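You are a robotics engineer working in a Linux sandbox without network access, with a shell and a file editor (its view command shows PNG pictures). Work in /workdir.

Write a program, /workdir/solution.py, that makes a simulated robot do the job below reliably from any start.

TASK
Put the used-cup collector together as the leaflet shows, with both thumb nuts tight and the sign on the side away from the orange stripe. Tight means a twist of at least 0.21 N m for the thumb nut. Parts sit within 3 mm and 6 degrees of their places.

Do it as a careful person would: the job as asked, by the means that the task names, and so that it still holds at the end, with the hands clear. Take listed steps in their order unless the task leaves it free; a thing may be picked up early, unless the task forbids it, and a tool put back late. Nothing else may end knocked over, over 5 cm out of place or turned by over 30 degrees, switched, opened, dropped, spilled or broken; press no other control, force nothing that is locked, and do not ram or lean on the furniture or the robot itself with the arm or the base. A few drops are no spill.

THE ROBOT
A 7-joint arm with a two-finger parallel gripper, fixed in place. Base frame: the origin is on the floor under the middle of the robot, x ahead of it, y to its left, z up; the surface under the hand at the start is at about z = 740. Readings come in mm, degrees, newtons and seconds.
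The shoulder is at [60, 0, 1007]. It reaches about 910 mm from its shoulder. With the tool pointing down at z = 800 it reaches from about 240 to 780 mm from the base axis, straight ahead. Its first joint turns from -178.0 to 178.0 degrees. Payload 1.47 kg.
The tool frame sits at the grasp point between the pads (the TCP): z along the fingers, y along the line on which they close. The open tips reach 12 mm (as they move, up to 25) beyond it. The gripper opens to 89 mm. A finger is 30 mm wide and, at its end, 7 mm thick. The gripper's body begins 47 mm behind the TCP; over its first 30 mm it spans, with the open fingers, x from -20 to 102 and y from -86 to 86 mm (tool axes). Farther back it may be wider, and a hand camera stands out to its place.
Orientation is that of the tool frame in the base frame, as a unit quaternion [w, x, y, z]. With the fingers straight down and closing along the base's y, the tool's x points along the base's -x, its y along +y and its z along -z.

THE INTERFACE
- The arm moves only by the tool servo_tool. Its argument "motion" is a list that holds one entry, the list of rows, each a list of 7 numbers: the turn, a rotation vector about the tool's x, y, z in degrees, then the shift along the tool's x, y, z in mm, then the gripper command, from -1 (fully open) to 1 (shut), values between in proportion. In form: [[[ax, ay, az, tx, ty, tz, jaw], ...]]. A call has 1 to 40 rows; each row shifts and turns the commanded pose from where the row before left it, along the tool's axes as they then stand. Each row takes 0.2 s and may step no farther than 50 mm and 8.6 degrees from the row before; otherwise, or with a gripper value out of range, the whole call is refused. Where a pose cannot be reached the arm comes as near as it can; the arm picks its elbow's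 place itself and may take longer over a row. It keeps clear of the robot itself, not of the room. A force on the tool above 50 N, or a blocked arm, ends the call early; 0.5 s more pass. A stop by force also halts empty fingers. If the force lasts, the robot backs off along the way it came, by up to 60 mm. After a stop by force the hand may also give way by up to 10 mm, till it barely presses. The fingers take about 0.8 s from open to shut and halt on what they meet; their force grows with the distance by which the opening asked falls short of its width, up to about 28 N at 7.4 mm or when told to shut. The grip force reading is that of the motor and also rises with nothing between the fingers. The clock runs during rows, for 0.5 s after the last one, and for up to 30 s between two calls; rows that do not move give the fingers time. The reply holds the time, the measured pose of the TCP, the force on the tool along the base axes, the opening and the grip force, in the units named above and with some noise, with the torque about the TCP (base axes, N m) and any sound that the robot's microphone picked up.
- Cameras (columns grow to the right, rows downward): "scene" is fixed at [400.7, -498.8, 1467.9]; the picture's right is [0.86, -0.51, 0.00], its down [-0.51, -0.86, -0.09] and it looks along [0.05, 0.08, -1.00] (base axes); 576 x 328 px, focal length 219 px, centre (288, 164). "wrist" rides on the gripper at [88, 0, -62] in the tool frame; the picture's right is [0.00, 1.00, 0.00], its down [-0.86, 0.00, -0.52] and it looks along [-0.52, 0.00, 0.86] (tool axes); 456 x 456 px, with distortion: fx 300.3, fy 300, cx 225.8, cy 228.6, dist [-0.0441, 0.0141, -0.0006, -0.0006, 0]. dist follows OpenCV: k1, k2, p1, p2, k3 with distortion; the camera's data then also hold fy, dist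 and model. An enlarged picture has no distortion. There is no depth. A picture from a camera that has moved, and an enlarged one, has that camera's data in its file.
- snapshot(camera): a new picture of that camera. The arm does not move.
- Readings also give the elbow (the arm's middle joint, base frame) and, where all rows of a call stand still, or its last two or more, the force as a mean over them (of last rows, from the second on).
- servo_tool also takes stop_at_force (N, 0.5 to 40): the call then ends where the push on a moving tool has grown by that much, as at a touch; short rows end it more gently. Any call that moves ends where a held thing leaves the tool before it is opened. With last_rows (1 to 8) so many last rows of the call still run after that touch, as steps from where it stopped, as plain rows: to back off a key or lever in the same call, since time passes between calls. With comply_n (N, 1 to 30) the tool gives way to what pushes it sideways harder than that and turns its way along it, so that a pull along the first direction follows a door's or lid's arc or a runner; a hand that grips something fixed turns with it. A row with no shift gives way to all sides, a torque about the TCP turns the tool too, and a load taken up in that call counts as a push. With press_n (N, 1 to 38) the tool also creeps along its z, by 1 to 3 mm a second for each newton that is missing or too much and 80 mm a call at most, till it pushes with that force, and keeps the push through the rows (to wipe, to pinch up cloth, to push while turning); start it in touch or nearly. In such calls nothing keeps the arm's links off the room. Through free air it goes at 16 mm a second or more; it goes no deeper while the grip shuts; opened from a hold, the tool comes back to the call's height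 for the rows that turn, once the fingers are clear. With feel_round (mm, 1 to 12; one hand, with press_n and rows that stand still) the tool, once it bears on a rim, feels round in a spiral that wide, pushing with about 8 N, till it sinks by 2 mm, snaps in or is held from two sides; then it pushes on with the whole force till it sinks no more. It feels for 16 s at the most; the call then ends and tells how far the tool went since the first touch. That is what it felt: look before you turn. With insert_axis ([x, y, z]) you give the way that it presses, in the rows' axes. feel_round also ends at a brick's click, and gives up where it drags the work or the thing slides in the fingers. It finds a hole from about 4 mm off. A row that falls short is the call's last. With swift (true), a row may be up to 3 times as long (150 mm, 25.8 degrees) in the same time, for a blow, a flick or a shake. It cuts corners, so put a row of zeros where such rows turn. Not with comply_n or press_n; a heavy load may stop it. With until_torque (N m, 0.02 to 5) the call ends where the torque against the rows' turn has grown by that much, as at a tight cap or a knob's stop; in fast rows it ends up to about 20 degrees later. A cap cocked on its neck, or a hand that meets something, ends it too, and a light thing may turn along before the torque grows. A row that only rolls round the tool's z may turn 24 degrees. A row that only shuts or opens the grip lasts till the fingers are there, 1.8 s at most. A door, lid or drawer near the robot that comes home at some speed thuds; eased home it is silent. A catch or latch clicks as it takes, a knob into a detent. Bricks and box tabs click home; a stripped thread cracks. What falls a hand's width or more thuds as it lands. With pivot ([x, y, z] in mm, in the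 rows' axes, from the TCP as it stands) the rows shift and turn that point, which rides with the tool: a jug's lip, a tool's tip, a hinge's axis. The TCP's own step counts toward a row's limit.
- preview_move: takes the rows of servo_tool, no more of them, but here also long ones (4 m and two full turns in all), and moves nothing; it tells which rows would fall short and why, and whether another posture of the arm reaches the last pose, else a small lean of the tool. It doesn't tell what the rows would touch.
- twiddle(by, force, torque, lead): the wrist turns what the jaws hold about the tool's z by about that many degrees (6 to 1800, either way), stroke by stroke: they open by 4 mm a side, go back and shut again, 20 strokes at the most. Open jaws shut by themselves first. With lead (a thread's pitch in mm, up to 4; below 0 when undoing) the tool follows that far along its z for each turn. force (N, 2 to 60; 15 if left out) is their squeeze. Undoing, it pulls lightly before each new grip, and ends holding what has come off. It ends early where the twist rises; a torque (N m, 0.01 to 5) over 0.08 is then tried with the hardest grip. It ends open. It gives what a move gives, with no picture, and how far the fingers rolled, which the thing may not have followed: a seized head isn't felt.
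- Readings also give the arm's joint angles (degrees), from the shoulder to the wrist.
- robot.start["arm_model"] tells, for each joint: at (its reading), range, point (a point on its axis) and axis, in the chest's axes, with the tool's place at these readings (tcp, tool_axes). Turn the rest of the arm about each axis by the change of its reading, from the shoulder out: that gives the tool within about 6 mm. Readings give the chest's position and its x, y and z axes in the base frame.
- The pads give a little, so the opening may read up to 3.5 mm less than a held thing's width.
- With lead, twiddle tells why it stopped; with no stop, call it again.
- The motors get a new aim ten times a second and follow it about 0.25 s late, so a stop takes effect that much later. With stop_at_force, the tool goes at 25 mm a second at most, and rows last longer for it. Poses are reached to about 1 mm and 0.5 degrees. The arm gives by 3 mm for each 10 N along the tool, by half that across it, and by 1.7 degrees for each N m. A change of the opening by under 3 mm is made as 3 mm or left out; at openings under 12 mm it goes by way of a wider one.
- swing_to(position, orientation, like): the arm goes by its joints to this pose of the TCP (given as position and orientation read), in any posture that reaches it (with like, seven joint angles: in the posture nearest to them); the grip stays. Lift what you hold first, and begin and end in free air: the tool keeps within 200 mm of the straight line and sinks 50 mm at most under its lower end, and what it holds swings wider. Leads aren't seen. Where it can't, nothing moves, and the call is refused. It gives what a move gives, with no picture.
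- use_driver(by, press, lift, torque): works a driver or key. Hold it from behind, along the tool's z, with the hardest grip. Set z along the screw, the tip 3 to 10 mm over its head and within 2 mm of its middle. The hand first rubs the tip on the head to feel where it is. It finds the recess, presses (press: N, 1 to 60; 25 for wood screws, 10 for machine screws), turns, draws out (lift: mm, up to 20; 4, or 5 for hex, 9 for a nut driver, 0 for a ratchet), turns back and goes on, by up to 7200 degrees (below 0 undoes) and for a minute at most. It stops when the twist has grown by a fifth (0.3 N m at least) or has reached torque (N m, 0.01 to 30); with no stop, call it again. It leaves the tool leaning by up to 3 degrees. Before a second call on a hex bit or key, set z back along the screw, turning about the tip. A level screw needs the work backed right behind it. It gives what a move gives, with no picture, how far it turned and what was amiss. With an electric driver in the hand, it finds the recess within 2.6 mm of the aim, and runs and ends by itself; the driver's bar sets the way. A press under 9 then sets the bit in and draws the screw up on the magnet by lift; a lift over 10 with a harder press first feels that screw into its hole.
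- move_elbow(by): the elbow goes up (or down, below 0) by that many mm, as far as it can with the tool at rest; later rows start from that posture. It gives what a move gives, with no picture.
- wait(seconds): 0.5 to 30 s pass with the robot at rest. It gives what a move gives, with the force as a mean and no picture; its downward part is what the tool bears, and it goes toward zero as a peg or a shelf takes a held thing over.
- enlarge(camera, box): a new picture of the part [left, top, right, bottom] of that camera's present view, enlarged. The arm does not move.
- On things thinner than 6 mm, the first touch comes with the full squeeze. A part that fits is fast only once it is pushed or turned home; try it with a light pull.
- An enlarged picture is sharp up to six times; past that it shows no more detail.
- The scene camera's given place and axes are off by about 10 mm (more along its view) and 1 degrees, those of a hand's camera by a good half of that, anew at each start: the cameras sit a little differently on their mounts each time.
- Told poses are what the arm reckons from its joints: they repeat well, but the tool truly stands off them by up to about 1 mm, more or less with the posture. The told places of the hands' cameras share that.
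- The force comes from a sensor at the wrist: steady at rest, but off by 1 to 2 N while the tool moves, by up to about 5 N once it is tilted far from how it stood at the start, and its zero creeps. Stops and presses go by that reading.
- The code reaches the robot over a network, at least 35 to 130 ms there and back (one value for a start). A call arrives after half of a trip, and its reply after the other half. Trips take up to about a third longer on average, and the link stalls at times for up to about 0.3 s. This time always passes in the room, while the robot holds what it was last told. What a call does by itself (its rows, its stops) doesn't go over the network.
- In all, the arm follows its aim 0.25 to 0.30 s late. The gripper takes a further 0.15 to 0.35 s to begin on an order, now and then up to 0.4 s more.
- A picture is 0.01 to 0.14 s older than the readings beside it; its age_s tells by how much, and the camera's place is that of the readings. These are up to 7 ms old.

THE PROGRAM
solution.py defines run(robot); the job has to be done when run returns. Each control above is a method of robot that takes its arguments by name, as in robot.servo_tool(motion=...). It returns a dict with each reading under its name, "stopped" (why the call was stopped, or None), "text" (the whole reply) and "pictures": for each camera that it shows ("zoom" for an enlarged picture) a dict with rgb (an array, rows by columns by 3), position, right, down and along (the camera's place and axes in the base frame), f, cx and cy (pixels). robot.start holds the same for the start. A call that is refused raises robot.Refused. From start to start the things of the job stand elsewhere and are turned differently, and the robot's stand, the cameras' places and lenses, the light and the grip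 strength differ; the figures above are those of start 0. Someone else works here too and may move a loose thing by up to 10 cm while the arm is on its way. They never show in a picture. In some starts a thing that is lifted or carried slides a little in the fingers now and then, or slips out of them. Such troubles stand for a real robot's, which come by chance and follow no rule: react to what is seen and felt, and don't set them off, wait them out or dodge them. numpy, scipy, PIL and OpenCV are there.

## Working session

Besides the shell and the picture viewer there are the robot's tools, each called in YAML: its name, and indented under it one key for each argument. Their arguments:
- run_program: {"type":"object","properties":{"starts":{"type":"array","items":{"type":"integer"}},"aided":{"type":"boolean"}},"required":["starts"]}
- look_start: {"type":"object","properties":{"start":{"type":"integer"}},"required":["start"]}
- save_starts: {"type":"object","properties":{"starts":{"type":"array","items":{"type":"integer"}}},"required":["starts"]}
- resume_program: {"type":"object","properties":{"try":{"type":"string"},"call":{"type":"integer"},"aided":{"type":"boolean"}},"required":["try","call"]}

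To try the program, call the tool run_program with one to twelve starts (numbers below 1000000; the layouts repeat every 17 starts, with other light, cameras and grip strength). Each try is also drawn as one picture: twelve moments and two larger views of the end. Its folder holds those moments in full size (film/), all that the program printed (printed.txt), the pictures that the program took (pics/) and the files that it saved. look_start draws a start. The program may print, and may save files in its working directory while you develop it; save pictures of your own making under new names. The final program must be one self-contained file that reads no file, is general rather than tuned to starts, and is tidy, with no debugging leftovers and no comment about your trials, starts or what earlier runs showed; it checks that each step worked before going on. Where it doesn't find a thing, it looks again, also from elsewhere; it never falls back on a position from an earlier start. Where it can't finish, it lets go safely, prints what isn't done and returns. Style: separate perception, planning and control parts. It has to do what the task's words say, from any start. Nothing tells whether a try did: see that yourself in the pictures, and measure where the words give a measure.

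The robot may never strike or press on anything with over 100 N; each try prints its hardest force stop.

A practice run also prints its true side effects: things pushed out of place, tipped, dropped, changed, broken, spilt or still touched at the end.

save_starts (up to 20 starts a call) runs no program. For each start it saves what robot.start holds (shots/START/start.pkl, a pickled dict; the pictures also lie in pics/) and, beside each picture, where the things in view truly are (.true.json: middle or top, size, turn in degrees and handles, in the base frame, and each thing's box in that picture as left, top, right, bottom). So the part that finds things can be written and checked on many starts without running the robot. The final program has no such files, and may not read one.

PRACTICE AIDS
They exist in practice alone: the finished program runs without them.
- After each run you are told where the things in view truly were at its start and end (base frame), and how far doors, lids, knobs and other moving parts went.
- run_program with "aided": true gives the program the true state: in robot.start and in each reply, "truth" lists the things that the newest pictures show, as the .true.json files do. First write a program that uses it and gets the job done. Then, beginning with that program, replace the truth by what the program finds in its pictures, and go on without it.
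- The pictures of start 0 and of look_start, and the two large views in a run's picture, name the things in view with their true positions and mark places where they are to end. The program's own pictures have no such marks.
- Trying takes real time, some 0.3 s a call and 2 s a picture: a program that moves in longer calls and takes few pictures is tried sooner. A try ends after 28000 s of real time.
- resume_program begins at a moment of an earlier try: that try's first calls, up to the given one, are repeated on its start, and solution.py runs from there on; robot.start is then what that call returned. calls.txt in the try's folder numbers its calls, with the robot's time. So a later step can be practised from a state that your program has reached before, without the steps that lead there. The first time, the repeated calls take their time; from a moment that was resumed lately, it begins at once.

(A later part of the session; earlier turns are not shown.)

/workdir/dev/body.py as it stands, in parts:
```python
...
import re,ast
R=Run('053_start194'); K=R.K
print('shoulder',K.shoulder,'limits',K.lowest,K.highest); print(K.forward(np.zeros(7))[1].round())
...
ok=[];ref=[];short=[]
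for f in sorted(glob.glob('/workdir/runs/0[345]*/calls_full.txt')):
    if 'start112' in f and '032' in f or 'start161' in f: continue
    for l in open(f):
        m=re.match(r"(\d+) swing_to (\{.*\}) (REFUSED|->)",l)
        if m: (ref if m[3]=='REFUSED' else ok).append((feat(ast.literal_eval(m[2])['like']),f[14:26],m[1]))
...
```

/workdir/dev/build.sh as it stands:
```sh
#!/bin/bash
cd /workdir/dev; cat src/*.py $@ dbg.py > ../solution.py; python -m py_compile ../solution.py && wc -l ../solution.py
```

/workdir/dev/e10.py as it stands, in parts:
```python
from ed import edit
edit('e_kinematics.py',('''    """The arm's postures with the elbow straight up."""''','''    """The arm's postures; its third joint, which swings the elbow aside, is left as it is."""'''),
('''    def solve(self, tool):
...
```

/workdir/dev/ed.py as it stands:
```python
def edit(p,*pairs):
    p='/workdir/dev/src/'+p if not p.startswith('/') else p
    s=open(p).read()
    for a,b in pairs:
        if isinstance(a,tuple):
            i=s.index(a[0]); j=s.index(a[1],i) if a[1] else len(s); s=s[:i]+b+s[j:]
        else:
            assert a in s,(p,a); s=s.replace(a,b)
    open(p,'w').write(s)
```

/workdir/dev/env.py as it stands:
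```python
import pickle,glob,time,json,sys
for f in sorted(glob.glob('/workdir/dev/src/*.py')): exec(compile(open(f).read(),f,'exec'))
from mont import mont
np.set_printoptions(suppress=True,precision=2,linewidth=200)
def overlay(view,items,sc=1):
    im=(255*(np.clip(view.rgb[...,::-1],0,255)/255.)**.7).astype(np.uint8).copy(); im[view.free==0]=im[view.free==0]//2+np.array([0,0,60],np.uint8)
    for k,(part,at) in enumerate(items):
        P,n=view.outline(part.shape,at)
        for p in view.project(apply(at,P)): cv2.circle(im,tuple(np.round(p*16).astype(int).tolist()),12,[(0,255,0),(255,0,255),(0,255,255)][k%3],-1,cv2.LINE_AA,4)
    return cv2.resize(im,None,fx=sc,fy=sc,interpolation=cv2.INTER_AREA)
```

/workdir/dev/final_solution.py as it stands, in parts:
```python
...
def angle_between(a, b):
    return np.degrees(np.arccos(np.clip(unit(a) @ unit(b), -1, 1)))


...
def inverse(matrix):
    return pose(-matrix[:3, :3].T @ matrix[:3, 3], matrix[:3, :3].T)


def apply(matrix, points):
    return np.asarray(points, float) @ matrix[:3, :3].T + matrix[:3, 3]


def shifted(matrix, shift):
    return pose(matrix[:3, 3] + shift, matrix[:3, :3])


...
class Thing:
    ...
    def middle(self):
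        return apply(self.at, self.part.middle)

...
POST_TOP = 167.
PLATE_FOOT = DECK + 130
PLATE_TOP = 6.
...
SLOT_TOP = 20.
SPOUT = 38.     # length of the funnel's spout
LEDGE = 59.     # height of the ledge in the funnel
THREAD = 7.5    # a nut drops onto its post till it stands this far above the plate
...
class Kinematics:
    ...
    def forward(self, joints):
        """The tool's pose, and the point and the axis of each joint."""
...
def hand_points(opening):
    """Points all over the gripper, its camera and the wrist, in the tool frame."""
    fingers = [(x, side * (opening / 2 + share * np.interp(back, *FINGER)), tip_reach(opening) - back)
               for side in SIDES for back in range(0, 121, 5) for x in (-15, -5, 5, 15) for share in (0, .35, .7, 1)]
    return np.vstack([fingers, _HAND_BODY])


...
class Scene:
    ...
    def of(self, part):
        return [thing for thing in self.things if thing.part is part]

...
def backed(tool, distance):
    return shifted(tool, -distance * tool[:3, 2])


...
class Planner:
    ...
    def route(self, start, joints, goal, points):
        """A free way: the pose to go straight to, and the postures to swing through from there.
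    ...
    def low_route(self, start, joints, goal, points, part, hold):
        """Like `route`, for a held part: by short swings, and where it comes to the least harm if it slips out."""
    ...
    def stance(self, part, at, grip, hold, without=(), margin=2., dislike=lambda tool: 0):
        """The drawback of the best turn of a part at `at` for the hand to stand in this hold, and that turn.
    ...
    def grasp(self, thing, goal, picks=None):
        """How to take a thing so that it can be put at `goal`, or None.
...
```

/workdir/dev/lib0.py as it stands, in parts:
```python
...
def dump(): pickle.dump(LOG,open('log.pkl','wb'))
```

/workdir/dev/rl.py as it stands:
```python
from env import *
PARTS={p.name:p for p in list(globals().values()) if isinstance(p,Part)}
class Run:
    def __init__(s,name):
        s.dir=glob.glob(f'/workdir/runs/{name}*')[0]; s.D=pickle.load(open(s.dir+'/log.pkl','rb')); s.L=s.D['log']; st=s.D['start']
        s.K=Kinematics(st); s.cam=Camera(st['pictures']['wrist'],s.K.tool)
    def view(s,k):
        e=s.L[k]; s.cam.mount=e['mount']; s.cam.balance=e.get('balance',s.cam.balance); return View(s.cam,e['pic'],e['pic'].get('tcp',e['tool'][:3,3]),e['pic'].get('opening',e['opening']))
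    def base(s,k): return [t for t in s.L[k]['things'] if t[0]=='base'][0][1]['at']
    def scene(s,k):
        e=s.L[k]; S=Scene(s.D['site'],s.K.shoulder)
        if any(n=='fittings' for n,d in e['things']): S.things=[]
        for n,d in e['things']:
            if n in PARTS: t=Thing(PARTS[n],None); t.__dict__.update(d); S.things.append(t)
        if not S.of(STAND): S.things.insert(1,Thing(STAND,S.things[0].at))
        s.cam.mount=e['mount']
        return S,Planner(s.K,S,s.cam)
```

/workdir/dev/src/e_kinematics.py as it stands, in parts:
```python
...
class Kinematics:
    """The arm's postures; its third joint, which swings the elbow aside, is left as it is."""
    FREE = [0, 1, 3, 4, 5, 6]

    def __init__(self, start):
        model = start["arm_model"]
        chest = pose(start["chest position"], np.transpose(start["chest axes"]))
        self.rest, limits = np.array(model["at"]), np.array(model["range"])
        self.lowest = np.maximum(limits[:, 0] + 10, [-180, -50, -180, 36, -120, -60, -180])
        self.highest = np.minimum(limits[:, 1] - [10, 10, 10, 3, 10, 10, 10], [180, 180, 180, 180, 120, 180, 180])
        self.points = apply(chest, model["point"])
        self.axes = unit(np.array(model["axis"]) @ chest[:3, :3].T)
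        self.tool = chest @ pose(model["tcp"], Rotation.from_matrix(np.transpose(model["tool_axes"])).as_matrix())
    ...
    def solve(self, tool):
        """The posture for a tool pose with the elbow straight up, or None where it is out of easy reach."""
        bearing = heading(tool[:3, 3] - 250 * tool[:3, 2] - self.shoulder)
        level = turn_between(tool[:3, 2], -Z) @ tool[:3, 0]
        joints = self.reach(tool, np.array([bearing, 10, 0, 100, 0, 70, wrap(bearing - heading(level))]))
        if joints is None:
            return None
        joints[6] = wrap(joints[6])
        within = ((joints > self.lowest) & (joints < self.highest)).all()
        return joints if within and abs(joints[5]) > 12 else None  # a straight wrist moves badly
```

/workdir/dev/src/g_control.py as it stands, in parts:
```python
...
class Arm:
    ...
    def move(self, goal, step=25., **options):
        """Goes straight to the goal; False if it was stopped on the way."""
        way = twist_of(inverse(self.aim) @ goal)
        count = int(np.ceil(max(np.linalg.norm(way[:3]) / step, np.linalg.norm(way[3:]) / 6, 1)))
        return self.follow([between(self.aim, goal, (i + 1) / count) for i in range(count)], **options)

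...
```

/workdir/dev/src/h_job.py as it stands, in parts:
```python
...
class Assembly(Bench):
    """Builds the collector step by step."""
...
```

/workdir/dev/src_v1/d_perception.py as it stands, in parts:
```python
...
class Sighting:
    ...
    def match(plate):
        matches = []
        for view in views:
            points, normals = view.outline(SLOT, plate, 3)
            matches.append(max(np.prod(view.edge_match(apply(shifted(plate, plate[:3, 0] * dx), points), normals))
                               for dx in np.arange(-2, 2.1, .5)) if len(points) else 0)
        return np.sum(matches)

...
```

```bash
cd /workdir/dev; cat > xp.py <<'EOF'

def experiment(robot):
    from scipy.optimize import least_squares
    job = Assembly(robot); K = job.kinematics
    def posture(j1, r, z, j5):
        def miss(v):
            c = K.forward(np.array([0, v[0], 0, v[1], 0, 60, 0.]))[1][4]
            return [c[0] - K.shoulder[0] - r, c[2] - z]
        a, b = least_squares(miss, [-30, 150]).x
        if j5: return np.array([j1, a, 0, b, j5, 50, 55.])
        return np.array([j1, a, 0, b, 0, 180 - (a + b) - 50, 0.])
    def go(j):
        tool = K.forward(j)[0]; x, y, z, w = Rotation.from_matrix(tool[:3, :3]).as_quat().tolist()
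        try: r = robot.swing_to(position=tool[:3, 3].tolist(), orientation=[w, x, y, z], like=j.tolist())
        except robot.Refused: return None
        return np.array(r['joint angles'])
    job.move(shifted(job.arm.aim, 100 * Z))
    for j5, j1s in (0, (-80, -50, -25, 0, 40)), (70, (-50, -20)):
        for j1 in j1s:
            out = []
            for z in 1300, 1240, 1180, 1130, 1100, 1070:
                last = 'none'
                for r in 230, 200, 185, 175, 165, 155, 145, 135:
                    j = posture(j1, r, z, j5)
                    if j[3] > 179: last += '(lim)'; break
                    got = go(j)
                    if got is None: last += 'R'; break
                    if np.abs(got - j).max() > 6: last += 'D%.0f' % got[2]; break
                    last = '%d[%.0f,%.0f]' % (r, j[1], j[3])
                go(posture(j1, 230, z, j5))
                out.append(f'z{z}:{last}')
            print(j5, j1, *out)
EOF
./build.sh xp.py
```

```text
2244 ../solution.py
```

run_program:
  starts: [12]

```text
start 12: the program ran to its end; ended at 287 s after 298 calls; force stops 0; side effects: none; picture: runs/055_start12/film.png
truly, at the start (base frame, mm): drain bottle middle [495.0, -273.0, 800.0], turned -6.0 degrees; top plate middle [269.0, -12.0, 760.0], turned -91.0 degrees; cup tube middle [351.0, 252.0, 805.0], turned 170.0 degrees; cup tube middle [498.0, 317.0, 805.0], turned 59.0 degrees; drain funnel middle [454.0, -332.0, 760.0], turned 110.0 degrees; strainer middle [345.0, -241.0, 752.0], turned -108.0 degrees; cup sign middle [367.0, -385.0, 795.0], turned -90.0 degrees; thumb nut middle [246.0, -379.0, 747.0], turned 42.0 degrees; thumb nut middle [585.0, -378.0, 747.0], turned 82.0 degrees; green tea pack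 middle [310.0, -560.0, 749.0], turned -86.0 degrees
truly, at the end (base frame, mm): drain bottle middle [495.0, -273.0, 800.0], turned -6.0 degrees; top plate middle [269.0, -12.0, 760.0], turned -91.0 degrees; cup tube middle [351.0, 252.0, 805.0], turned 170.0 degrees; cup tube middle [498.0, 317.0, 805.0], turned 59.0 degrees; drain funnel middle [454.0, -332.0, 760.0], turned 110.0 degrees; strainer middle [345.0, -241.0, 752.0], turned -108.0 degrees; cup sign middle [367.0, -385.0, 795.0], turned -90.0 degrees; thumb nut middle [246.0, -379.0, 747.0], turned 42.0 degrees; thumb nut middle [585.0, -378.0, 747.0], turned 82.0 degrees; cup collector base middle [460.0, -50.0, 824.0], turned -90.0 degrees; cup collector leaflet middle [644.0, -50.0, 973.0], turned -90.0 degrees; tap bonnet middle [430.0, 420.0, 763.0], turned -90.0 degrees
0 -80 z1300:230[-34,133]R z1240:230[-34,143]R z1180:230[-31,151]R z1130:200[-33,162]R z1100:175[-36,169]R z1070:155[-36,175]R
0 -50 z1300:200[-40,137]R z1240:200[-40,147]R z1180:185[-42,158]R z1130:175[-40,166]R z1100:155[-42,172]R z1070:145[-40,176]R
0 -25 z1300:185[-43,139]R z1240:200[-40,147]R z1180:185[-42,158]R z1130:165[-43,167]R z1100:155[-42,172]R z1070:135[-43,178]
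0 0 z1300:135[-54,144] z1240:135[-56,155] z1180:135[-56,165] z1130:135[-53,172] z1100:135[-49,175] z1070:135[-43,178]
0 40 z1300:135[-54,144] z1240:135[-56,155] z1180:135[-56,165] z1130:135[-53,172] z1100:135[-49,175] z1070:135[-43,178]
70 -50 z1300:200[-40,137]R z1240:200[-40,147]R z1180:185[-42,158]R z1130:175[-40,166]R z1100:155[-42,172]R z1070:155[-36,175]R
70 -20 z1300:145[-52,143]R z1240:135[-56,155] z1180:135[-56,165] z1130:135[-53,172] z1100:135[-49,175] z1070:155[-36,175]R
real 148 s, cpu 2 s
```

```bash
cd /workdir/dev; cp final_solution.py ../solution.py; md5sum ../solution.py; cat > body2.py <<'EOF'
from rl import *
import re,ast
R=Run('053_start194'); K=R.K
rows=[]
for f in sorted(glob.glob('/workdir/runs/0[345]*/calls_full.txt')):
    if 'start112' in f and '032' in f or 'start161' in f: continue
    for l in open(f):
        m=re.match(r"(\d+) swing_to (\{.*\}) (REFUSED|->)",l)
        if m:
            j=np.array(ast.literal_eval(m[2])['like'])
            if j[1]<-25: rows.append((m[3]=='REFUSED',j,f[14:26],m[1]))
im=np.full((500,1100,3),255,np.uint8)
for a in range(-120,101,20): cv2.line(im,(int((a+125)*4.8),0),(int((a+125)*4.8),500),(220,220,220)); cv2.putText(im,str(a),(int((a+125)*4.8),490),0,.4,(0,0,0))
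for b in range(-60,-24,5): cv2.line(im,(0,int((-24-b)*12)),(1100,int((-24-b)*12)),(220,220,220)); cv2.putText(im,str(b),(0,int((-24-b)*12)),0,.4,(0,0,0))
for ref,j,*_ in sorted(rows,key=lambda r:r[0]): cv2.circle(im,(int((j[0]+125)*4.8),int((-24-j[1])*12)),3,(0,0,255) if ref else (0,160,0),-1)
cv2.imwrite('j1j2.png',im)
pickle.dump(rows,open('swing_rows.pkl','wb'))
print(len(rows),sum(r[0] for r in rows))
EOF
python body2.py
```

```text
d2b0311022bedf9fae0d23384197096b  ../solution.py
1704 56
```

View /workdir/dev/j1j2.png

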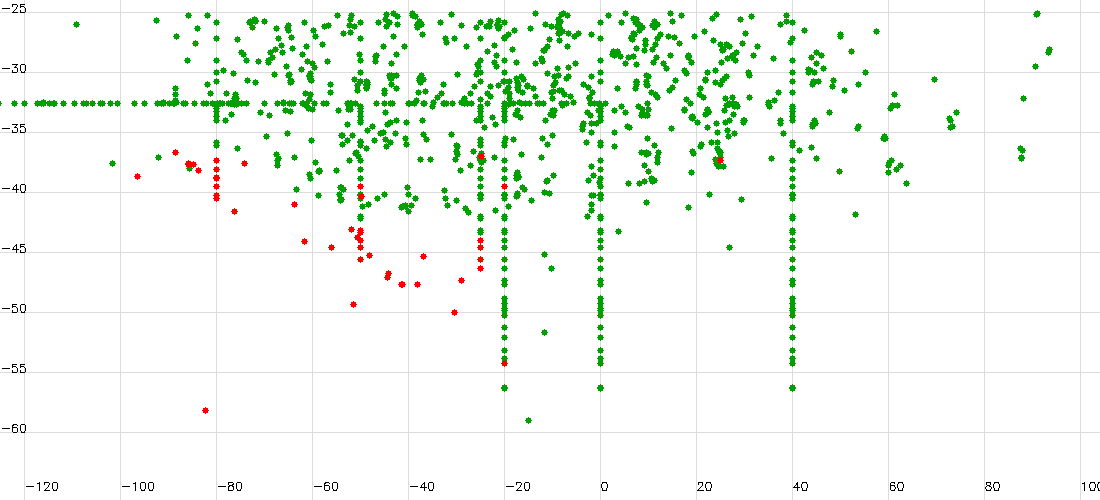

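```bash
cd /workdir/dev; cp -r src src_bak11; python - <<'EOF'
from ed import edit
edit('e_kinematics.py',
('''    FREE = [0, 1, 3, 4, 5, 6]
''','''    FREE = [0, 1, 3, 4, 5, 6]
    MAST = (-72, -55, -22, -15), (-35.5, -41.5, -41.5, -50)  # by the first joint, how far back the second may lean
'''),
('''        within = ((joints > self.lowest) & (joints < self.highest)).all()
''','''        within = ((joints > self.lowest) & (joints < self.highest)).all()
        within &= joints[1] > np.interp(joints[0], *self.MAST)  # the elbow keeps clear of the robot's own mast
'''))
EOF
cat > t50.py <<'EOF'
from rl import *
import multiprocessing as mp, os
NEW=Kinematics.MAST; OLD=((-72,-15),(-50,-50))
def one(d):
    out=[]
    try: R=Run(d)
    except Exception as e: return []
    seen=set()
    for k,e in enumerate(R.L):
        if e['tag']!='before grasp' or e['held']: continue
        try: S,P=R.scene(k)
        except Exception: continue
        name,at=e['items'][0]; part=PARTS[name]
        c=[t for t in S.of(part) if t.loose and t.seat is not None]
        if not c: continue
        th=min(c,key=lambda t:np.linalg.norm(t.at[:3,3]-at[:3,3])); th.tried=[]
        key=(name,tuple(np.round(th.middle/15)))
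        if key in seen: continue
        seen.add(key)
        res=[]
        for m in OLD,NEW:
            Kinematics.MAST=m
            g=P.grasp(th,th.seat)
            if g is None: res.append(None); 
            else:
                tool=th.at@g[2]@g[1]; sp=P.stance(part,th.seat,g[0],g[1],[th])[1]; t2=th.seat@sp@g[1]
                qs=[R.K.solve(t) for t in (tool,shifted(tool,40*Z),backed(tool,40),t2,shifted(t2,40*Z),backed(t2,40))]
                res.append((round(angle_between(tool[:3,2],-Z)),round(angle_between(t2[:3,2],-Z)),round(min(q[1]-np.interp(q[0],*NEW) for q in qs))))
            if m is OLD and (res[0] is None or res[0][2]>0): break
        if len(res)>1: out.append((d,k,name,th.middle.round().tolist(),res))
        else: out.append(None)
    return out
ds=[os.path.basename(os.path.dirname(f)) for f in sorted(glob.glob('/workdir/runs/0[45]*/log.pkl')) if '055' not in f]
print(len(ds),os.cpu_count())
with mp.Pool(min(8,os.cpu_count())) as p:
    n=0
    for out in p.imap_unordered(one,ds):
        n+=len(out)
        for o in out:
            if o: print(o,flush=True)
print(n)
EOF
OMP_NUM_THREADS=1 OPENBLAS_NUM_THREADS=1 timeout 570 python t50.py
```

```text
39 2
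351
```

```bash
cd /workdir/dev; cat > t51.py <<'EOF'
from rl import *
import multiprocessing as mp, os
NEW=Kinematics.MAST; OLD=((-72,-15),(-50,-50))
DEPTH={'drain bottle':8,'cup tube':12,'top plate':POST_TOP-PLATE_FOOT,'thumb nut':POST_TOP-(PLATE_FOOT+PLATE_TOP+THREAD),'drain funnel':SPOUT,'strainer':70-LEDGE,'cup sign':SLOT_TOP-PLATE_TOP}
def one(d):
    out=[]
    R=Run(d)
    for k,e in enumerate(R.L):
        if e['tag']!='in hand' or R.L[k-1]['tag']!='grip': continue
        S,P=R.scene(k); name,dd=e['held']; part=PARTS[name]; grip=part.grips[e['grip'] or 0]; hold=e['hold']
        if dd.get('seat') is None: continue
        pts=np.vstack([hand_points(e['opening']),apply(hold,part.skin)]); res=[]
        for m in OLD,NEW:
            Kinematics.MAST=m
            spin=P.stance(part,shifted(dd['seat'],2*Z),grip,inverse(hold),margin=.3)[1]
            if spin is None: res.append('nostance'); break
            goal=shifted(dd['seat']@spin@inverse(hold),(DEPTH[name]+18)*Z); j=R.K.solve(e['aim'])
            if j is None: res.append('nostart'); break
            t=time.time(); r=P.low_route(e['aim'],j,goal,pts,part,hold); kind='low'
            if not r: r=P.route(e['aim'],j,goal,pts); kind='route'
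            if not r: res.append(None); continue
            qs=np.vstack([np.linspace(a,b,10) for a,b in zip([j]+r[1],r[1])])
            res.append((kind,round(float(min(q[1]-np.interp(q[0],*NEW) for q in qs)),1),round(time.time()-t),[apply(R.K.forward(q)[0]@hold,part.middle).round().astype(int).tolist() for q in r[1]]))
            if m is OLD and res[0][1]>0: break
        if len(res)>1: out.append((d,k,name,res))
    return out
ds=[os.path.basename(os.path.dirname(f)) for f in sorted(glob.glob('/workdir/runs/0[345]*/log.pkl')) if int(f.split('start')[1].split('/')[0])%17==12 and '055' not in f]
print(ds)
with mp.Pool(2) as p:
    for out in p.imap_unordered(one,ds[-3:]):
        for o in out: print(o[:3],*o[3],sep='\n   ',flush=True)
EOF
OMP_NUM_THREADS=1 OPENBLAS_NUM_THREADS=1 timeout 570 python t51.py
```

```text
['032_start114', '034_start114', '037_start131', '041_start148', '046_start165']
('037_start131', 130, 'drain funnel')
   ('low', -5.4, 2, [[357, -260, 810], [356, -155, 871], [356, -155, 911], [391, -120, 945], [461, -49, 959]])
   ('low', 1.1, 3, [[392, -260, 809], [322, -225, 813], [356, -190, 910], [391, -155, 946], [426, -120, 959], [461, -49, 959]])multiprocessing.pool.RemoteTraceback: 
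"""
Traceback (most recent call last):
  File "/workdir/dev/t51.py", line 17, in one
    goal=shifted(dd['seat']@spin@inverse(hold),(DEPTH[name]+18)*Z); j=R.K.solve(e['aim'])
                                                ~~~~~^^^^^^
KeyError: 'sign'
"""

The above exception was the direct cause of the following exception:

Traceback (most recent call last):
  File "/workdir/dev/t51.py", line 30, in <module>
    for out in p.imap_unordered(one,ds[-3:]):
               ~~~~~~~~~~~~~~~~^^^^^^^^^^^^^
KeyError: 'sign'
```

```bash
cd /workdir/dev; sed -i "s/'cup sign':/'sign':/; s/ds\[-3:\]/ds[-2:]/" t51.py; OMP_NUM_THREADS=1 OPENBLAS_NUM_THREADS=1 timeout 570 python t51.py
```

```text
['032_start114', '034_start114', '037_start131', '041_start148', '046_start165']
('046_start165', 111, 'drain funnel')
   ('low', -8.0, 2, [[427, -294, 808], [392, -259, 813], [357, -154, 836], [356, -119, 870], [356, -119, 911], [391, -119, 945], [461, -49, 959]])
   ('low', 10.9, 2, [[497, -294, 904], [497, -224, 946], [567, -154, 946], [531, -84, 959], [461, -49, 959]])
('041_start148', 132, 'drain funnel')
   ('low', -5.9, 2, [[355, -260, 811], [354, -155, 871], [354, -155, 911], [389, -120, 945], [459, -50, 960]])
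   ('low', 0.6, 2, [[390, -260, 810], [355, -260, 831], [354, -190, 911], [389, -155, 946], [424, -120, 959], [459, -50, 960]])
```

```bash
cd /workdir/dev; ./build.sh; sed -e "s#runs/0\[345\]\*/log.pkl#runs/0[45]*/log.pkl#; s/%17==12/%17!=12/; s/ds\[-2:\]/ds/" t51.py > t52.py; (OMP_NUM_THREADS=1 OPENBLAS_NUM_THREADS=1 nohup python t52.py > t52.out 2>&1 &) ; grep -n "MAST" ../solution.py
```

```text
2214 ../solution.py
939:    MAST = (-72, -55, -22, -15), (-35.5, -41.5, -41.5, -50)  # by the first joint, how far back the second may lean
984:        within &= joints[1] > np.interp(joints[0], *self.MAST)  # the elbow keeps clear of the robot's own mast
```

run_program:
  starts: [199,194,216]

```text
start 199: the program ran to its end; ended at 1099 s after 504 calls; force stops 0; side effects: none; picture: runs/056_start199/film.png
truly, at the start (base frame, mm): drain bottle middle [495.0, -273.0, 800.0], turned -6.0 degrees; top plate middle [269.0, -12.0, 760.0], turned -91.0 degrees; cup tube middle [351.0, 252.0, 805.0], turned 170.0 degrees; cup tube middle [498.0, 317.0, 805.0], turned 59.0 degrees; drain funnel middle [454.0, -332.0, 760.0], turned 110.0 degrees; strainer middle [345.0, -241.0, 752.0], turned -108.0 degrees; cup sign middle [367.0, -385.0, 795.0], turned -90.0 degrees; thumb nut middle [246.0, -379.0, 747.0], turned 42.0 degrees; thumb nut middle [585.0, -378.0, 747.0], turned 82.0 degrees; cup collector leaflet middle [644.0, -50.0, 973.0], turned -90.0 degrees; cup collector base middle [460.0, -50.0, 824.0], turned -90.0 degrees
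truly, at the end (base frame, mm): top plate middle [460.0, -49.0, 895.0], turned -89.0 degrees; cup tube middle [461.0, -132.0, 819.0], turned 156.0 degrees; cup tube middle [458.0, 32.0, 819.0], turned -165.0 degrees; drain funnel middle [460.0, -49.0, 903.0], turned -114.0 degrees; strainer middle [461.0, -49.0, 939.0], turned -2.0 degrees; cup sign middle [506.0, -48.0, 945.0], turned -89.0 degrees; thumb nut middle [457.0, 97.0, 897.0], turned -42.0 degrees; thumb nut middle [462.0, -197.0, 897.0], turned 17.0 degrees; cup collector leaflet middle [644.0, -50.0, 973.0], turned -90.0 degrees; cup collector base middle [459.0, -50.0, 824.0], turned -89.0 degrees
truly, parts that move: brown tea-break box left inner wall turns from 90 (shut) to 0 (open) degrees: 0 at the start, 0 to 0 on the way, 0 at the end
Trying again: the drain funnel is not where it was.
The collector is put together.
real 1106 s, cpu 178 s

start 194: the program ran to its end; ended at 1926 s after 772 calls; force stops 0; side effects: none; picture: runs/056_start194/film.png
truly, at the start (base frame, mm): drain bottle middle [453.0, -208.0, 800.0], turned -87.0 degrees; top plate middle [295.0, 50.0, 761.0], turned -90.0 degrees; cup tube middle [275.0, 349.0, 805.0], turned 141.0 degrees; cup tube middle [419.0, 308.0, 805.0], turned 11.0 degrees; drain funnel middle [510.0, -299.0, 775.0], turned 178.0 degrees; strainer middle [314.0, -206.0, 752.0], turned -28.0 degrees; cup sign middle [366.0, -285.0, 795.0], turned -90.0 degrees; thumb nut middle [237.0, -155.0, 747.0], turned 105.0 degrees; thumb nut middle [321.0, -286.0, 747.0], turned 69.0 degrees; cup collector leaflet middle [645.0, 48.0, 973.0], turned -91.0 degrees; cup collector base middle [460.0, 50.0, 824.0], turned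 -90.0 degrees
truly, at the end (base frame, mm): top plate middle [459.0, 50.0, 895.0], turned -90.0 degrees; cup tube middle [459.0, 133.0, 819.0], turned 126.0 degrees; cup tube middle [459.0, -31.0, 819.0], turned -78.0 degrees; drain funnel middle [459.0, 50.0, 903.0], turned 58.0 degrees; strainer middle [459.0, 50.0, 939.0], turned 167.0 degrees; cup sign middle [505.0, 50.0, 945.0], turned 90.0 degrees; thumb nut middle [460.0, -97.0, 897.0], turned 167.0 degrees; thumb nut middle [459.0, 197.0, 897.0], turned -54.0 degrees; cup collector leaflet middle [645.0, 48.0, 973.0], turned -91.0 degrees; cup collector base middle [460.0, 50.0, 824.0], turned -90.0 degrees
truly, parts that move: brown tea-break box left inner wall turns from 90 (shut) to 0 (open) degrees: 0 at the start, 0 to 0 on the way, 0 at the end; brown tea-break box left wall top turns from 90 (shut) to 0 (open) degrees: 0 at the start, 0 to 0 on the way, 0 at the end; brown tea-break box left back ear turns from 90 (shut) to 0 (open) degrees: 0 at the start, 0 to 0 on the way, 0 at the end; brown tea-break box left outer wall turns from 90 (shut) to 0 (open) degrees: -0 at the start, -0 to -0 on the way, -0 at the end; brown tea-break box left lid wing turns from 90 (shut) to 0 (open) degrees: 0 at the start, 0 to 0 on the way, 0 at the end; brown tea-break box back wall turns from 90 (shut) to 0 (open) degrees: -0 at the start, -0 to -0 on the way, -0 at the end; brown tea-break box left front ear turns from 90 (shut) to 0 (open) degrees: -0 at the start, -0 to -0 on the way, -0 at the end; brown tea-break box tuck flap turns from 90 (shut) to 0 (open) degrees: -0 at the start, -0 to -0 on the way, -0 at the end
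The collector is put together.
real 1917 s, cpu 695 s

start 216: the program ran to its end; ended at 1133 s after 504 calls; force stops 0; side effects: none; picture: runs/056_start216/film.png
truly, at the start (base frame, mm): drain bottle middle [495.0, -273.0, 800.0], turned -6.0 degrees; top plate middle [269.0, -12.0, 760.0], turned -91.0 degrees; cup tube middle [351.0, 252.0, 805.0], turned 170.0 degrees; cup tube middle [498.0, 317.0, 805.0], turned 59.0 degrees; drain funnel middle [454.0, -332.0, 760.0], turned 110.0 degrees; strainer middle [345.0, -241.0, 752.0], turned -108.0 degrees; cup sign middle [367.0, -385.0, 795.0], turned -90.0 degrees; thumb nut middle [246.0, -379.0, 747.0], turned 42.0 degrees; thumb nut middle [585.0, -378.0, 747.0], turned 82.0 degrees; cup collector leaflet middle [644.0, -50.0, 973.0], turned -90.0 degrees; cup collector base middle [460.0, -50.0, 824.0], turned -90.0 degrees; tap bonnet middle [430.0, 420.0, 763.0], turned -90.0 degrees
truly, at the end (base frame, mm): top plate middle [461.0, -50.0, 895.0], turned -89.0 degrees; cup tube middle [462.0, -131.0, 819.0], turned 110.0 degrees; cup tube middle [460.0, 33.0, 819.0], turned -151.0 degrees; drain funnel middle [461.0, -50.0, 903.0], turned 31.0 degrees; strainer middle [461.0, -51.0, 939.0], turned 43.0 degrees; cup sign middle [505.0, -49.0, 945.0], turned 91.0 degrees; thumb nut middle [458.0, 98.0, 897.0], turned 166.0 degrees; thumb nut middle [462.0, -196.0, 897.0], turned -169.0 degrees; cup collector leaflet middle [644.0, -50.0, 973.0], turned -90.0 degrees; cup collector base middle [460.0, -49.0, 824.0], turned -89.0 degrees
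truly, parts that move: brown tea-break box left inner wall turns from 90 (shut) to 0 (open) degrees: 0 at the start, 0 to 0 on the way, 0 at the end
Trying again: the thumb nut is not where it was.
The collector is put together.
real 1065 s, cpu 174 s
```

```bash
cd /workdir; cat dev/t52.out | cut -c1-260; pgrep -f t52.py; for s in 199 194 216; do echo "== $s"; grep -n -E "REFUSED|out of reach|blocked" runs/056_start$s/calls_full.txt | cut -c1-260; done; cut -c1-170 runs/056_start194/notes.txt | sed -n 3,200p | grep -v -E "collector|still there|carrier|grip|lowered" | head -90
```

```text
['040_start140', '040_start141', '040_start142', '040_start143', '040_start144', '040_start145', '041_start146', '041_start147', '041_start149', '041_start150', '041_start151', '041_start152', '041_start153', '042_start154', '042_start155', '042_start156', '04
multiprocessing.pool.RemoteTraceback: 
"""
Traceback (most recent call last):
  File "/workdir/dev/t52.py", line 7, in one
    R=Run(d)
  File "/workdir/dev/rl.py", line 5, in __init__
    s.dir=glob.glob(f'/workdir/runs/{name}*')[0]; s.D=pickle.load(open(s.dir+'/log.pkl','rb')); s.L=s.D['log']; st=s.D['start']
                                                      ~~~~~~~~~~~^^^^^^^^^^^^^^^^^^^^^^^^^^^^^
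EOFError: Ran out of input
"""

The above exception was the direct cause of the following exception:

Traceback (most recent call last):
  File "/workdir/dev/t52.py", line 30, in <module>
    for out in p.imap_unordered(one,ds):
               ~~~~~~~~~~~~~~~~^^^^^^^^
EOFError: Ran out of input
== 199
== 194
== 216
2/42 stripe: 0.00 1.00
3/46 stripe: 1.00 1.00
5/54 locate: drain bottle m0.93 e0.93 v1.00 at[  -8.3 -258.6   -0.9] tilt0.6
6/59 before grasp: drain bottle m0.75 e0.75 v1.00 at[  -6.6 -257.5    0.1] tilt0.2 [  0.     0.    86.07   0.   180.     0.  ]
8/66 in hand: drain bottle m0.75 e0.75 v0.63 at[  -6.6 -257.4   40.1] tilt0.1 [-0.09  0.11  0.37  0.17 -0.26 -0.  ] 53.20
9/74 in hand: drain bottle m0.74 e0.74 v0.62 at[-0.5 -0.  39.8] tilt0.2 [-0.02 -0.05  0.06 -0.12 -0.09  0.  ] 53.20
12/80 fitted: drain bottle m0.63 e0.63 v1.00 at[-0.4  0.4 14.3] tilt0.4 [-0.94  0.68  0.24  0.14  0.37 -0.  ]
13/80 done: drain bottle
16/88 locate: cup tube m0.60 e0.67 v1.00 at[-40.6 257.5   0.5] tilt0.1
17/93 before grasp: cup tube m0.58 e0.58 v0.91 at[-40.8 257.5   0.1] tilt0.2 [  0.    44.5  126.65 180.    -0.     0.  ]
19/100 in hand: cup tube m0.58 e0.58 v0.56 at[-40.8 258.2  39.8] tilt0.2 [-0.05 -0.88  0.13 -0.24  0.09  0.14] 5.20
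20/109 in hand: cup tube m0.61 e0.61 v0.47 at[ -0.1 -81.7  43.4] tilt0.2 [-0.03 -0.37 -0.39  0.08 -0.15  0.09] 5.20
23/115 fitted: cup tube m0.69 e0.69 v0.78 at[ -0.2 -81.3  13.9] tilt0.2 [-0.89  0.13 -0.29 -0.03  0.15  0.  ]
24/115 done: cup tube
28/123 locate: cup tube m0.58 e0.64 v0.96 at[-184.9  298.7    0.7] tilt0.3
29/128 before grasp: cup tube m0.63 e0.63 v0.91 at[-184.6  298.8    0.1] tilt0.0 [  0.    44.5  126.65 180.    -0.     0.  ]
31/135 in hand: cup tube m0.71 e0.71 v0.56 at[-186.9  299.1   40.5] tilt0.1 [ 0.13 -1.4   0.04 -0.23  0.19 -0.4 ] 5.20
32/142 in hand: cup tube m0.56 e0.56 v0.46 at[-0.5 82.6 43.8] tilt0.1 [-0.05 -0.1  -0.01  0.05 -0.09  0.16] 5.20
35/148 fitted: cup tube m0.64 e0.64 v0.77 at[-0.1 82.3 14.1] tilt0.1 [ 0.35  0.18 -0.08 -0.08  0.02  0.  ]
36/148 done: cup tube
41/156 locate: top plate m0.49 e0.49 v0.93 at[-165.1   -0.1   10.9] tilt0.9
42/172 search: top plate m0.50 e0.50 v0.97 at[-164.9   -0.3    9.4] tilt1.0 m0.20 e0.20 v0.91 at[-314.8  -73.6   -0. ] tilt5.2 m0.19 e0.19 v0.92 at[-314.6  -59.4    0.9] 
46/184 examined: top plate m0.55 e0.55 v0.93 at[-164.9    0.1    9.8] tilt0.1
49/200 search: top plate m0.50 e0.50 v0.94 at[-165.2    0.     9.6] tilt0.2 m0.23 e0.30 v0.61 at[  1.7  -0.4 139.6] tilt3.7 m0.15 e0.17 v0.92 at[-165.3  -57.5    9. ] til
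53/212 examined: top plate m0.56 e0.56 v0.93 at[-164.8    0.1   10.1] tilt0.1
56/228 search: top plate m0.51 e0.51 v0.90 at[-165.3    0.2    9.7] tilt1.2 m0.20 e0.20 v0.88 at[-295.6  -59.6   -0.6] tilt5.8 m0.17 e0.21 v0.48 at[ -9.1  -3.  146. ] til
60/240 examined: top plate m0.55 e0.55 v0.93 at[-164.9   -0.     9.8] tilt0.2
63/256 search: top plate m0.51 e0.51 v0.57 at[-166.    -0.3    8.9] tilt0.7 m0.22 e0.22 v0.58 at[108.8 -53.2 136.2] tilt3.1 m0.20 e0.25 v0.79 at[ 35.2  17.8 148.8] tilt2.
67/268 examined: top plate m0.55 e0.55 v0.93 at[-164.9    0.1   10.1] tilt0.2
70/284 search: top plate m0.61 e0.61 v0.55 at[-166.2   -0.     8.7] tilt0.7 m0.12 e0.12 v0.70 at[ 84.1 -45.  151.2] tilt1.7 m0.11 e0.11 v0.57 at[103.2 -11.8 144.3] tilt2.
74/296 examined: top plate m0.56 e0.56 v0.93 at[-164.9   -0.2    9.8] tilt0.2
77/312 search: top plate m0.63 e0.63 v0.65 at[-165.2   -0.8    8.6] tilt0.1
81/324 examined: top plate m0.55 e0.55 v0.93 at[-165.1   -0.2   10. ] tilt0.1
84/340 search: top plate m0.69 e0.70 v0.44 at[-165.     1.2    8. ] tilt0.2 m0.22 e0.22 v0.74 at[-295.4 -245.5    3. ] tilt8.7 m0.17 e0.19 v0.88 at[-273.5 -356.2    6.5] 
88/352 examined: top plate m0.55 e0.55 v0.92 at[-164.9   -0.2    9.9] tilt0.2
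91/368 search: top plate m0.40 e0.44 v0.23 at[-164.2    0.4   11.3] tilt4.2 m0.01 e0.28 v0.43 at[129.7 187.3   6.7] tilt12.6 m0.01 e0.23 v0.31 at[241.9 191.    6.8] tilt1
95/380 examined: top plate m0.56 e0.56 v0.93 at[-165.    -0.     9.8] tilt0.2
98/396 search: top plate m0.16 e0.43 v0.09 at[-164.2   -0.3   12.2] tilt1.8 m0.12 e0.14 v0.82 at[ 229.8 -366.4   -0.7] tilt4.5 m0.08 e0.09 v0.62 at[ 239.8 -271.9    8.4] 
102/412 search: top plate m0.00 e0.00 v0.00 at[-164.3   -1.1   10.9] tilt0.3
106/428 search: top plate m0.13 e0.76 v0.21 at[-164.4   -0.8    7.4] tilt3.1
110/446 search: top plate m0.17 e0.17 v0.94 at[125.1 711.4   7.9] tilt6.8 m0.16 e0.16 v0.94 at[114.3 709.7   4.5] tilt7.1 m0.15 e0.15 v0.96 at[130.1 589.4  -1. ] tilt1.1
114/463 search: top plate m0.17 e0.17 v0.92 at[ 241.9 -660.3   -4.5] tilt1.7 m0.15 e0.17 v0.93 at[ 224.  -661.5   -0.1] tilt2.4 m0.15 e0.18 v0.97 at[ 120.4 -677.7   -0.2]
118/468 before grasp: top plate m0.65 e0.65 v0.70 at[-165.     0.6   10.8] tilt0.2 [   0.      0.     32.18  127.28 -127.28   -0.  ]
120/475 in hand: top plate m0.62 e0.69 v0.56 at[-164.8    0.8   50.2] tilt0.3 [ 0.07  0.12 -0.1  -0.09  0.17 -0.01] 38.00
121/481 in hand: top plate m0.58 e0.59 v0.56 at[  0.1  -0.1 184.9] tilt0.2 [ 0.03 -0.05 -0.04 -0.   -0.   -0.04] 38.00
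123/481 whole: base m0.00 e0.00 v0.00 at[0. 0. 0.] tilt0.0
125/487 fitted: top plate m0.53 e0.53 v0.77 at[ -0.5   0.2 144.1] tilt0.3 [-0.5   0.17  0.15 -0.24  0.07  0.01]
126/487 done: top plate
128/495 locate: thumb nut m0.62 e0.62 v1.00 at[-223.4 -204.9    1.4] tilt0.1
129/500 before grasp: thumb nut m0.44 e0.44 v1.00 at[-222.7 -203.9    0. ] tilt0.0 [  0.     0.    27.77   0.   180.     0.  ]
131/507 in hand: thumb nut m0.58 e0.58 v0.68 at[-222.5 -203.5   40.3] tilt0.3 [0.02 0.05 0.28 0.04 0.2  0.  ] 30.00
132/514 in hand: thumb nut m0.67 e0.67 v0.68 at[  -0.2 -147.7  184.8] tilt0.5 [ 0.02 -0.02 -0.03  0.1  -0.08  0.  ] 30.00
134/514 whole: base m0.25 e0.54 v0.28 at[-0.  -0.5  0.1] tilt0.0
136/520 fitted: thumb nut m0.46 e0.46 v0.94 at[  -0.  -146.9  157.5] tilt0.3 [-0.01  0.11  0.02 -0.21 -0.25  0.  ]
137/520 done: thumb nut
139/528 locate: thumb nut m0.71 e0.71 v1.00 at[-138.6 -335.5    1.2] tilt0.5
140/533 before grasp: thumb nut m0.47 e0.47 v1.00 at[-137.5 -335.4   -0. ] tilt0.1 [  0.     0.    27.77   0.   180.     0.  ]
142/540 in hand: thumb nut m0.58 e0.58 v0.67 at[-137.3 -335.6   39.3] tilt0.2 [-0.01  0.11  0.07 -0.07  0.25  0.  ] 29.60
143/551 in hand: thumb nut m0.47 e0.47 v0.67 at[ -0.4 146.5 184.8] tilt0.2 [-0.09 -0.04  0.03  0.02 -0.16  0.  ] 29.60
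145/551 whole: base m0.62 e0.62 v0.37 at[-0.3 -0.7  0.1] tilt0.0
147/557 fitted: thumb nut m0.42 e0.42 v0.94 at[  0.2 146.9 157.6] tilt0.7 [ 0.18 -0.05  0.12  0.42 -0.52 -0.  ]
148/557 done: thumb nut
149/565 turned: thumb nut m0.37 e0.37 v1.00 at[ -0.1 148.  154.3] tilt0.0 2.50  gap 4.15
150/573 turned: thumb nut m0.33 e0.33 v1.00 at[ -0.3 148.  151.4] tilt0.0 2.44  gap 1.15
151/581 turned: thumb nut m0.51 e0.51 v1.00 at[   0.2 -146.8  154.9] tilt0.1 2.50  gap 4.15
152/589 turned: thumb nut m0.34 e0.34 v1.00 at[   1.1 -146.3  151.5] tilt0.0 2.44  gap 1.20
153/597 turned: thumb nut m0.42 e0.42 v1.00 at[   0.4 -147.   150.6] tilt0.0 2.50 the twist at the wrist rose to the torque asked for gap -0.10
154/605 turned: thumb nut m0.46 e0.46 v1.00 at[ -0.2 146.9 150.5] tilt0.0 2.50 the twist at the wrist rose to the torque asked for gap -0.20
155/613 turned: thumb nut m0.49 e0.49 v1.00 at[   0.5 -146.7  151. ] tilt0.0 2.50 the twist at the wrist rose to the torque asked for gap 0.05
157/621 locate: drain funnel m0.90 e0.90 v1.00 at[  50.7 -348.7   -0.4] tilt0.7
158/626 before grasp: drain funnel m0.79 e0.79 v1.00 at[  49.9 -348.8   -0.1] tilt0.1 [  0.     0.    74.33   0.   180.     0.  ]
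160/633 in hand: drain funnel m0.72 e0.72 v0.76 at[  49.3 -348.7   39.1] tilt0.1 [ 0.1   0.07 -0.02 -0.01  0.2   0.  ] 57.60
161/646 in hand: drain funnel m0.55 e0.55 v0.75 at[ -1.   -0.5 184.3] tilt0.5 [-0.06  0.03  0.12  0.07  0.15 -0.  ] 57.60
163/646 whole: base m0.48 e0.48 v0.33 at[0.1 0.  0.1] tilt0.0
165/652 fitted: drain funnel m0.74 e0.74 v1.00 at[ -0.5  -0.4 128.4] tilt0.4 [-0.   -0.5   0.27 -0.06  0.15 -0.  ]
166/652 done: drain funnel
168/660 locate: strainer m0.78 e0.78 v1.00 at[-146.4 -256.2    1.3] tilt0.2
169/665 before grasp: strainer m0.57 e0.57 v0.89 at[-145.6 -255.3    0.3] tilt0.3 [  0.     0.    37.04   0.   180.     0.  ]
171/672 in hand: strainer m0.49 e0.49 v0.62 at[-145.7 -255.    40. ] tilt0.4 [ 0.33  0.11 -0.06  0.09 -0.38 -0.  ] 12.80
172/681 in hand: strainer m0.76 e0.76 v0.62 at[ -0.6  -0.  215.8] tilt0.5 [-0.02 -0.03  0.05  0.03 -0.13  0.  ] 12.80
175/687 fitted: strainer m0.71 e0.71 v0.78 at[ -0.   -0.8 187.1] tilt0.2 [ 0.4  -0.07 -0.25  0.36 -0.01  0.  ]
176/687 done: strainer
178/695 locate: sign m0.82 e0.82 v1.00 at[ -94.3 -334.6   -1. ] tilt1.4
179/700 before grasp: sign m0.80 e0.80 v0.93 at[ -95.  -335.4   -0.1] tilt1.8 [   0.      0.    104.65  127.28 -127.28   -0.  ]
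181/707 in hand: sign m0.83 e0.83 v0.52 at[ -95.1 -334.7   40. ] tilt1.8 [ 0.    0.07  0.   -0.06 -0.4  -0.23] 4.00
182/718 in hand: sign m0.75 e0.75 v0.52 at[ 44.9   0.7 182.3] tilt0.7 [-1.    0.1   0.5   0.07 -0.2   0.11] 4.00
184/718 whole: base m0.53 e0.53 v0.56 at[ 0.2 -0.7 -0. ] tilt0.1
186/724 fitted: sign m0.38 e0.38 v0.90 at[ 42.5  -0.9 150.1] tilt0.9 [-1.98 -1.13  0.03  0.36  0.84 -2.28]
187/724 done: sign
188/730 straight: sign m0.66 e0.66 v0.75 at[ 45.1  -0.8 149.7] tilt3.7 -3.72 {-1: 1.2, 1: 1.2}
```

```bash
cd /workdir; python - <<'EOF'
import glob,re,collections
import numpy as np
D=collections.defaultdict(list)
for f in sorted(glob.glob('runs/0[345]*/notes.txt')):
    for l in open(f):
        m=re.match(r'(\d+)/\d+ (locate|examined): ([a-z ]+) m([\d.]+) e([\d.]+) v([\d.]+) at(\[.*?\]) tilt([\d.]+)',l)
        if m: D[m[2],m[3]].append((float(m[4]),f[5:17],m[1]))
for k,v in sorted(D.items()):
    a=np.array([x[0] for x in v]); print(k,len(a),np.histogram(a,[0,.2,.3,.35,.4,.45,.5,.55,.6,.65,.7,1.1])[0])
print('bins 0 .2 .3 .35 .4 .45 .5 .55 .6 .65 .7')
print(sorted(x for x in D['locate','top plate'] if x[0]<.6))
print(sorted(x for x in D['examined','top plate']))
EOF
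```

```text
('examined', 'cup tube') 45 [ 3  4  0  1  3  0  0  0  0  0 34]
('examined', 'drain bottle') 232 [16 60 52 52 15  5  0  0  0  0 32]
('examined', 'drain funnel') 74 [ 0  0  0  0  0  0  0  0  0  0 74]
('examined', 'sign') 57 [ 8 15  1  4  1  7  3  0  1  0 17]
('examined', 'strainer') 18 [ 0  1  2  0  0  0  0  0  2  0 13]
('examined', 'thumb nut') 930 [129 285  76  66 114  84  63  36  32  17  28]
('examined', 'top plate') 16 [0 0 0 0 0 0 0 9 0 1 6]
('locate', 'cup tube') 132 [ 1  0  0  1  0  2  3  6  9 12 98]
('locate', 'drain bottle') 72 [ 1  1  1  0  0  0  1  0  0  0 68]
('locate', 'drain funnel') 54 [ 0  0  0  0  0  0  0  0  0  0 54]
('locate', 'sign') 54 [ 0  0  0  0  1  0  0  0  0  0 53]
('locate', 'strainer') 52 [ 0  0  0  0  0  0  0  1  0  0 51]
('locate', 'thumb nut') 122 [  1   1   0   1   0   0   0   0   3   5 111]
('locate', 'top plate') 67 [ 0  0  0  0  0  1  1  7  6 17 35]
bins 0 .2 .3 .35 .4 .45 .5 .55 .6 .65 .7
[(0.49, '056_start194', '41'), (0.5, '053_start194', '41'), (0.56, '041_start148', '61'), (0.56, '042_start156', '41'), (0.57, '053_start192', '40'), (0.58, '035_start117', '41'), (0.58, '040_start141', '40'), (0.59, '035_start116', '42'), (0.59, '035_start118', '54')]
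[(0.55, '056_start194', '46'), (0.55, '056_start194', '60'), (0.55, '056_start194', '67'), (0.55, '056_start194', '81'), (0.55, '056_start194', '88'), (0.56, '056_start194', '53'), (0.56, '056_start194', '74'), (0.56, '056_start194', '95'), (0.59, '040_start145', '55'), (0.65, '041_start148', '68'), (0.7, '040_start141', '54'), (0.74, '040_start142', '55'), (0.77, '040_start143', '55'), (0.78, '036_start112', '54'), (0.79, '053_start190', '68'), (0.85, '040_start144', '55')]
```

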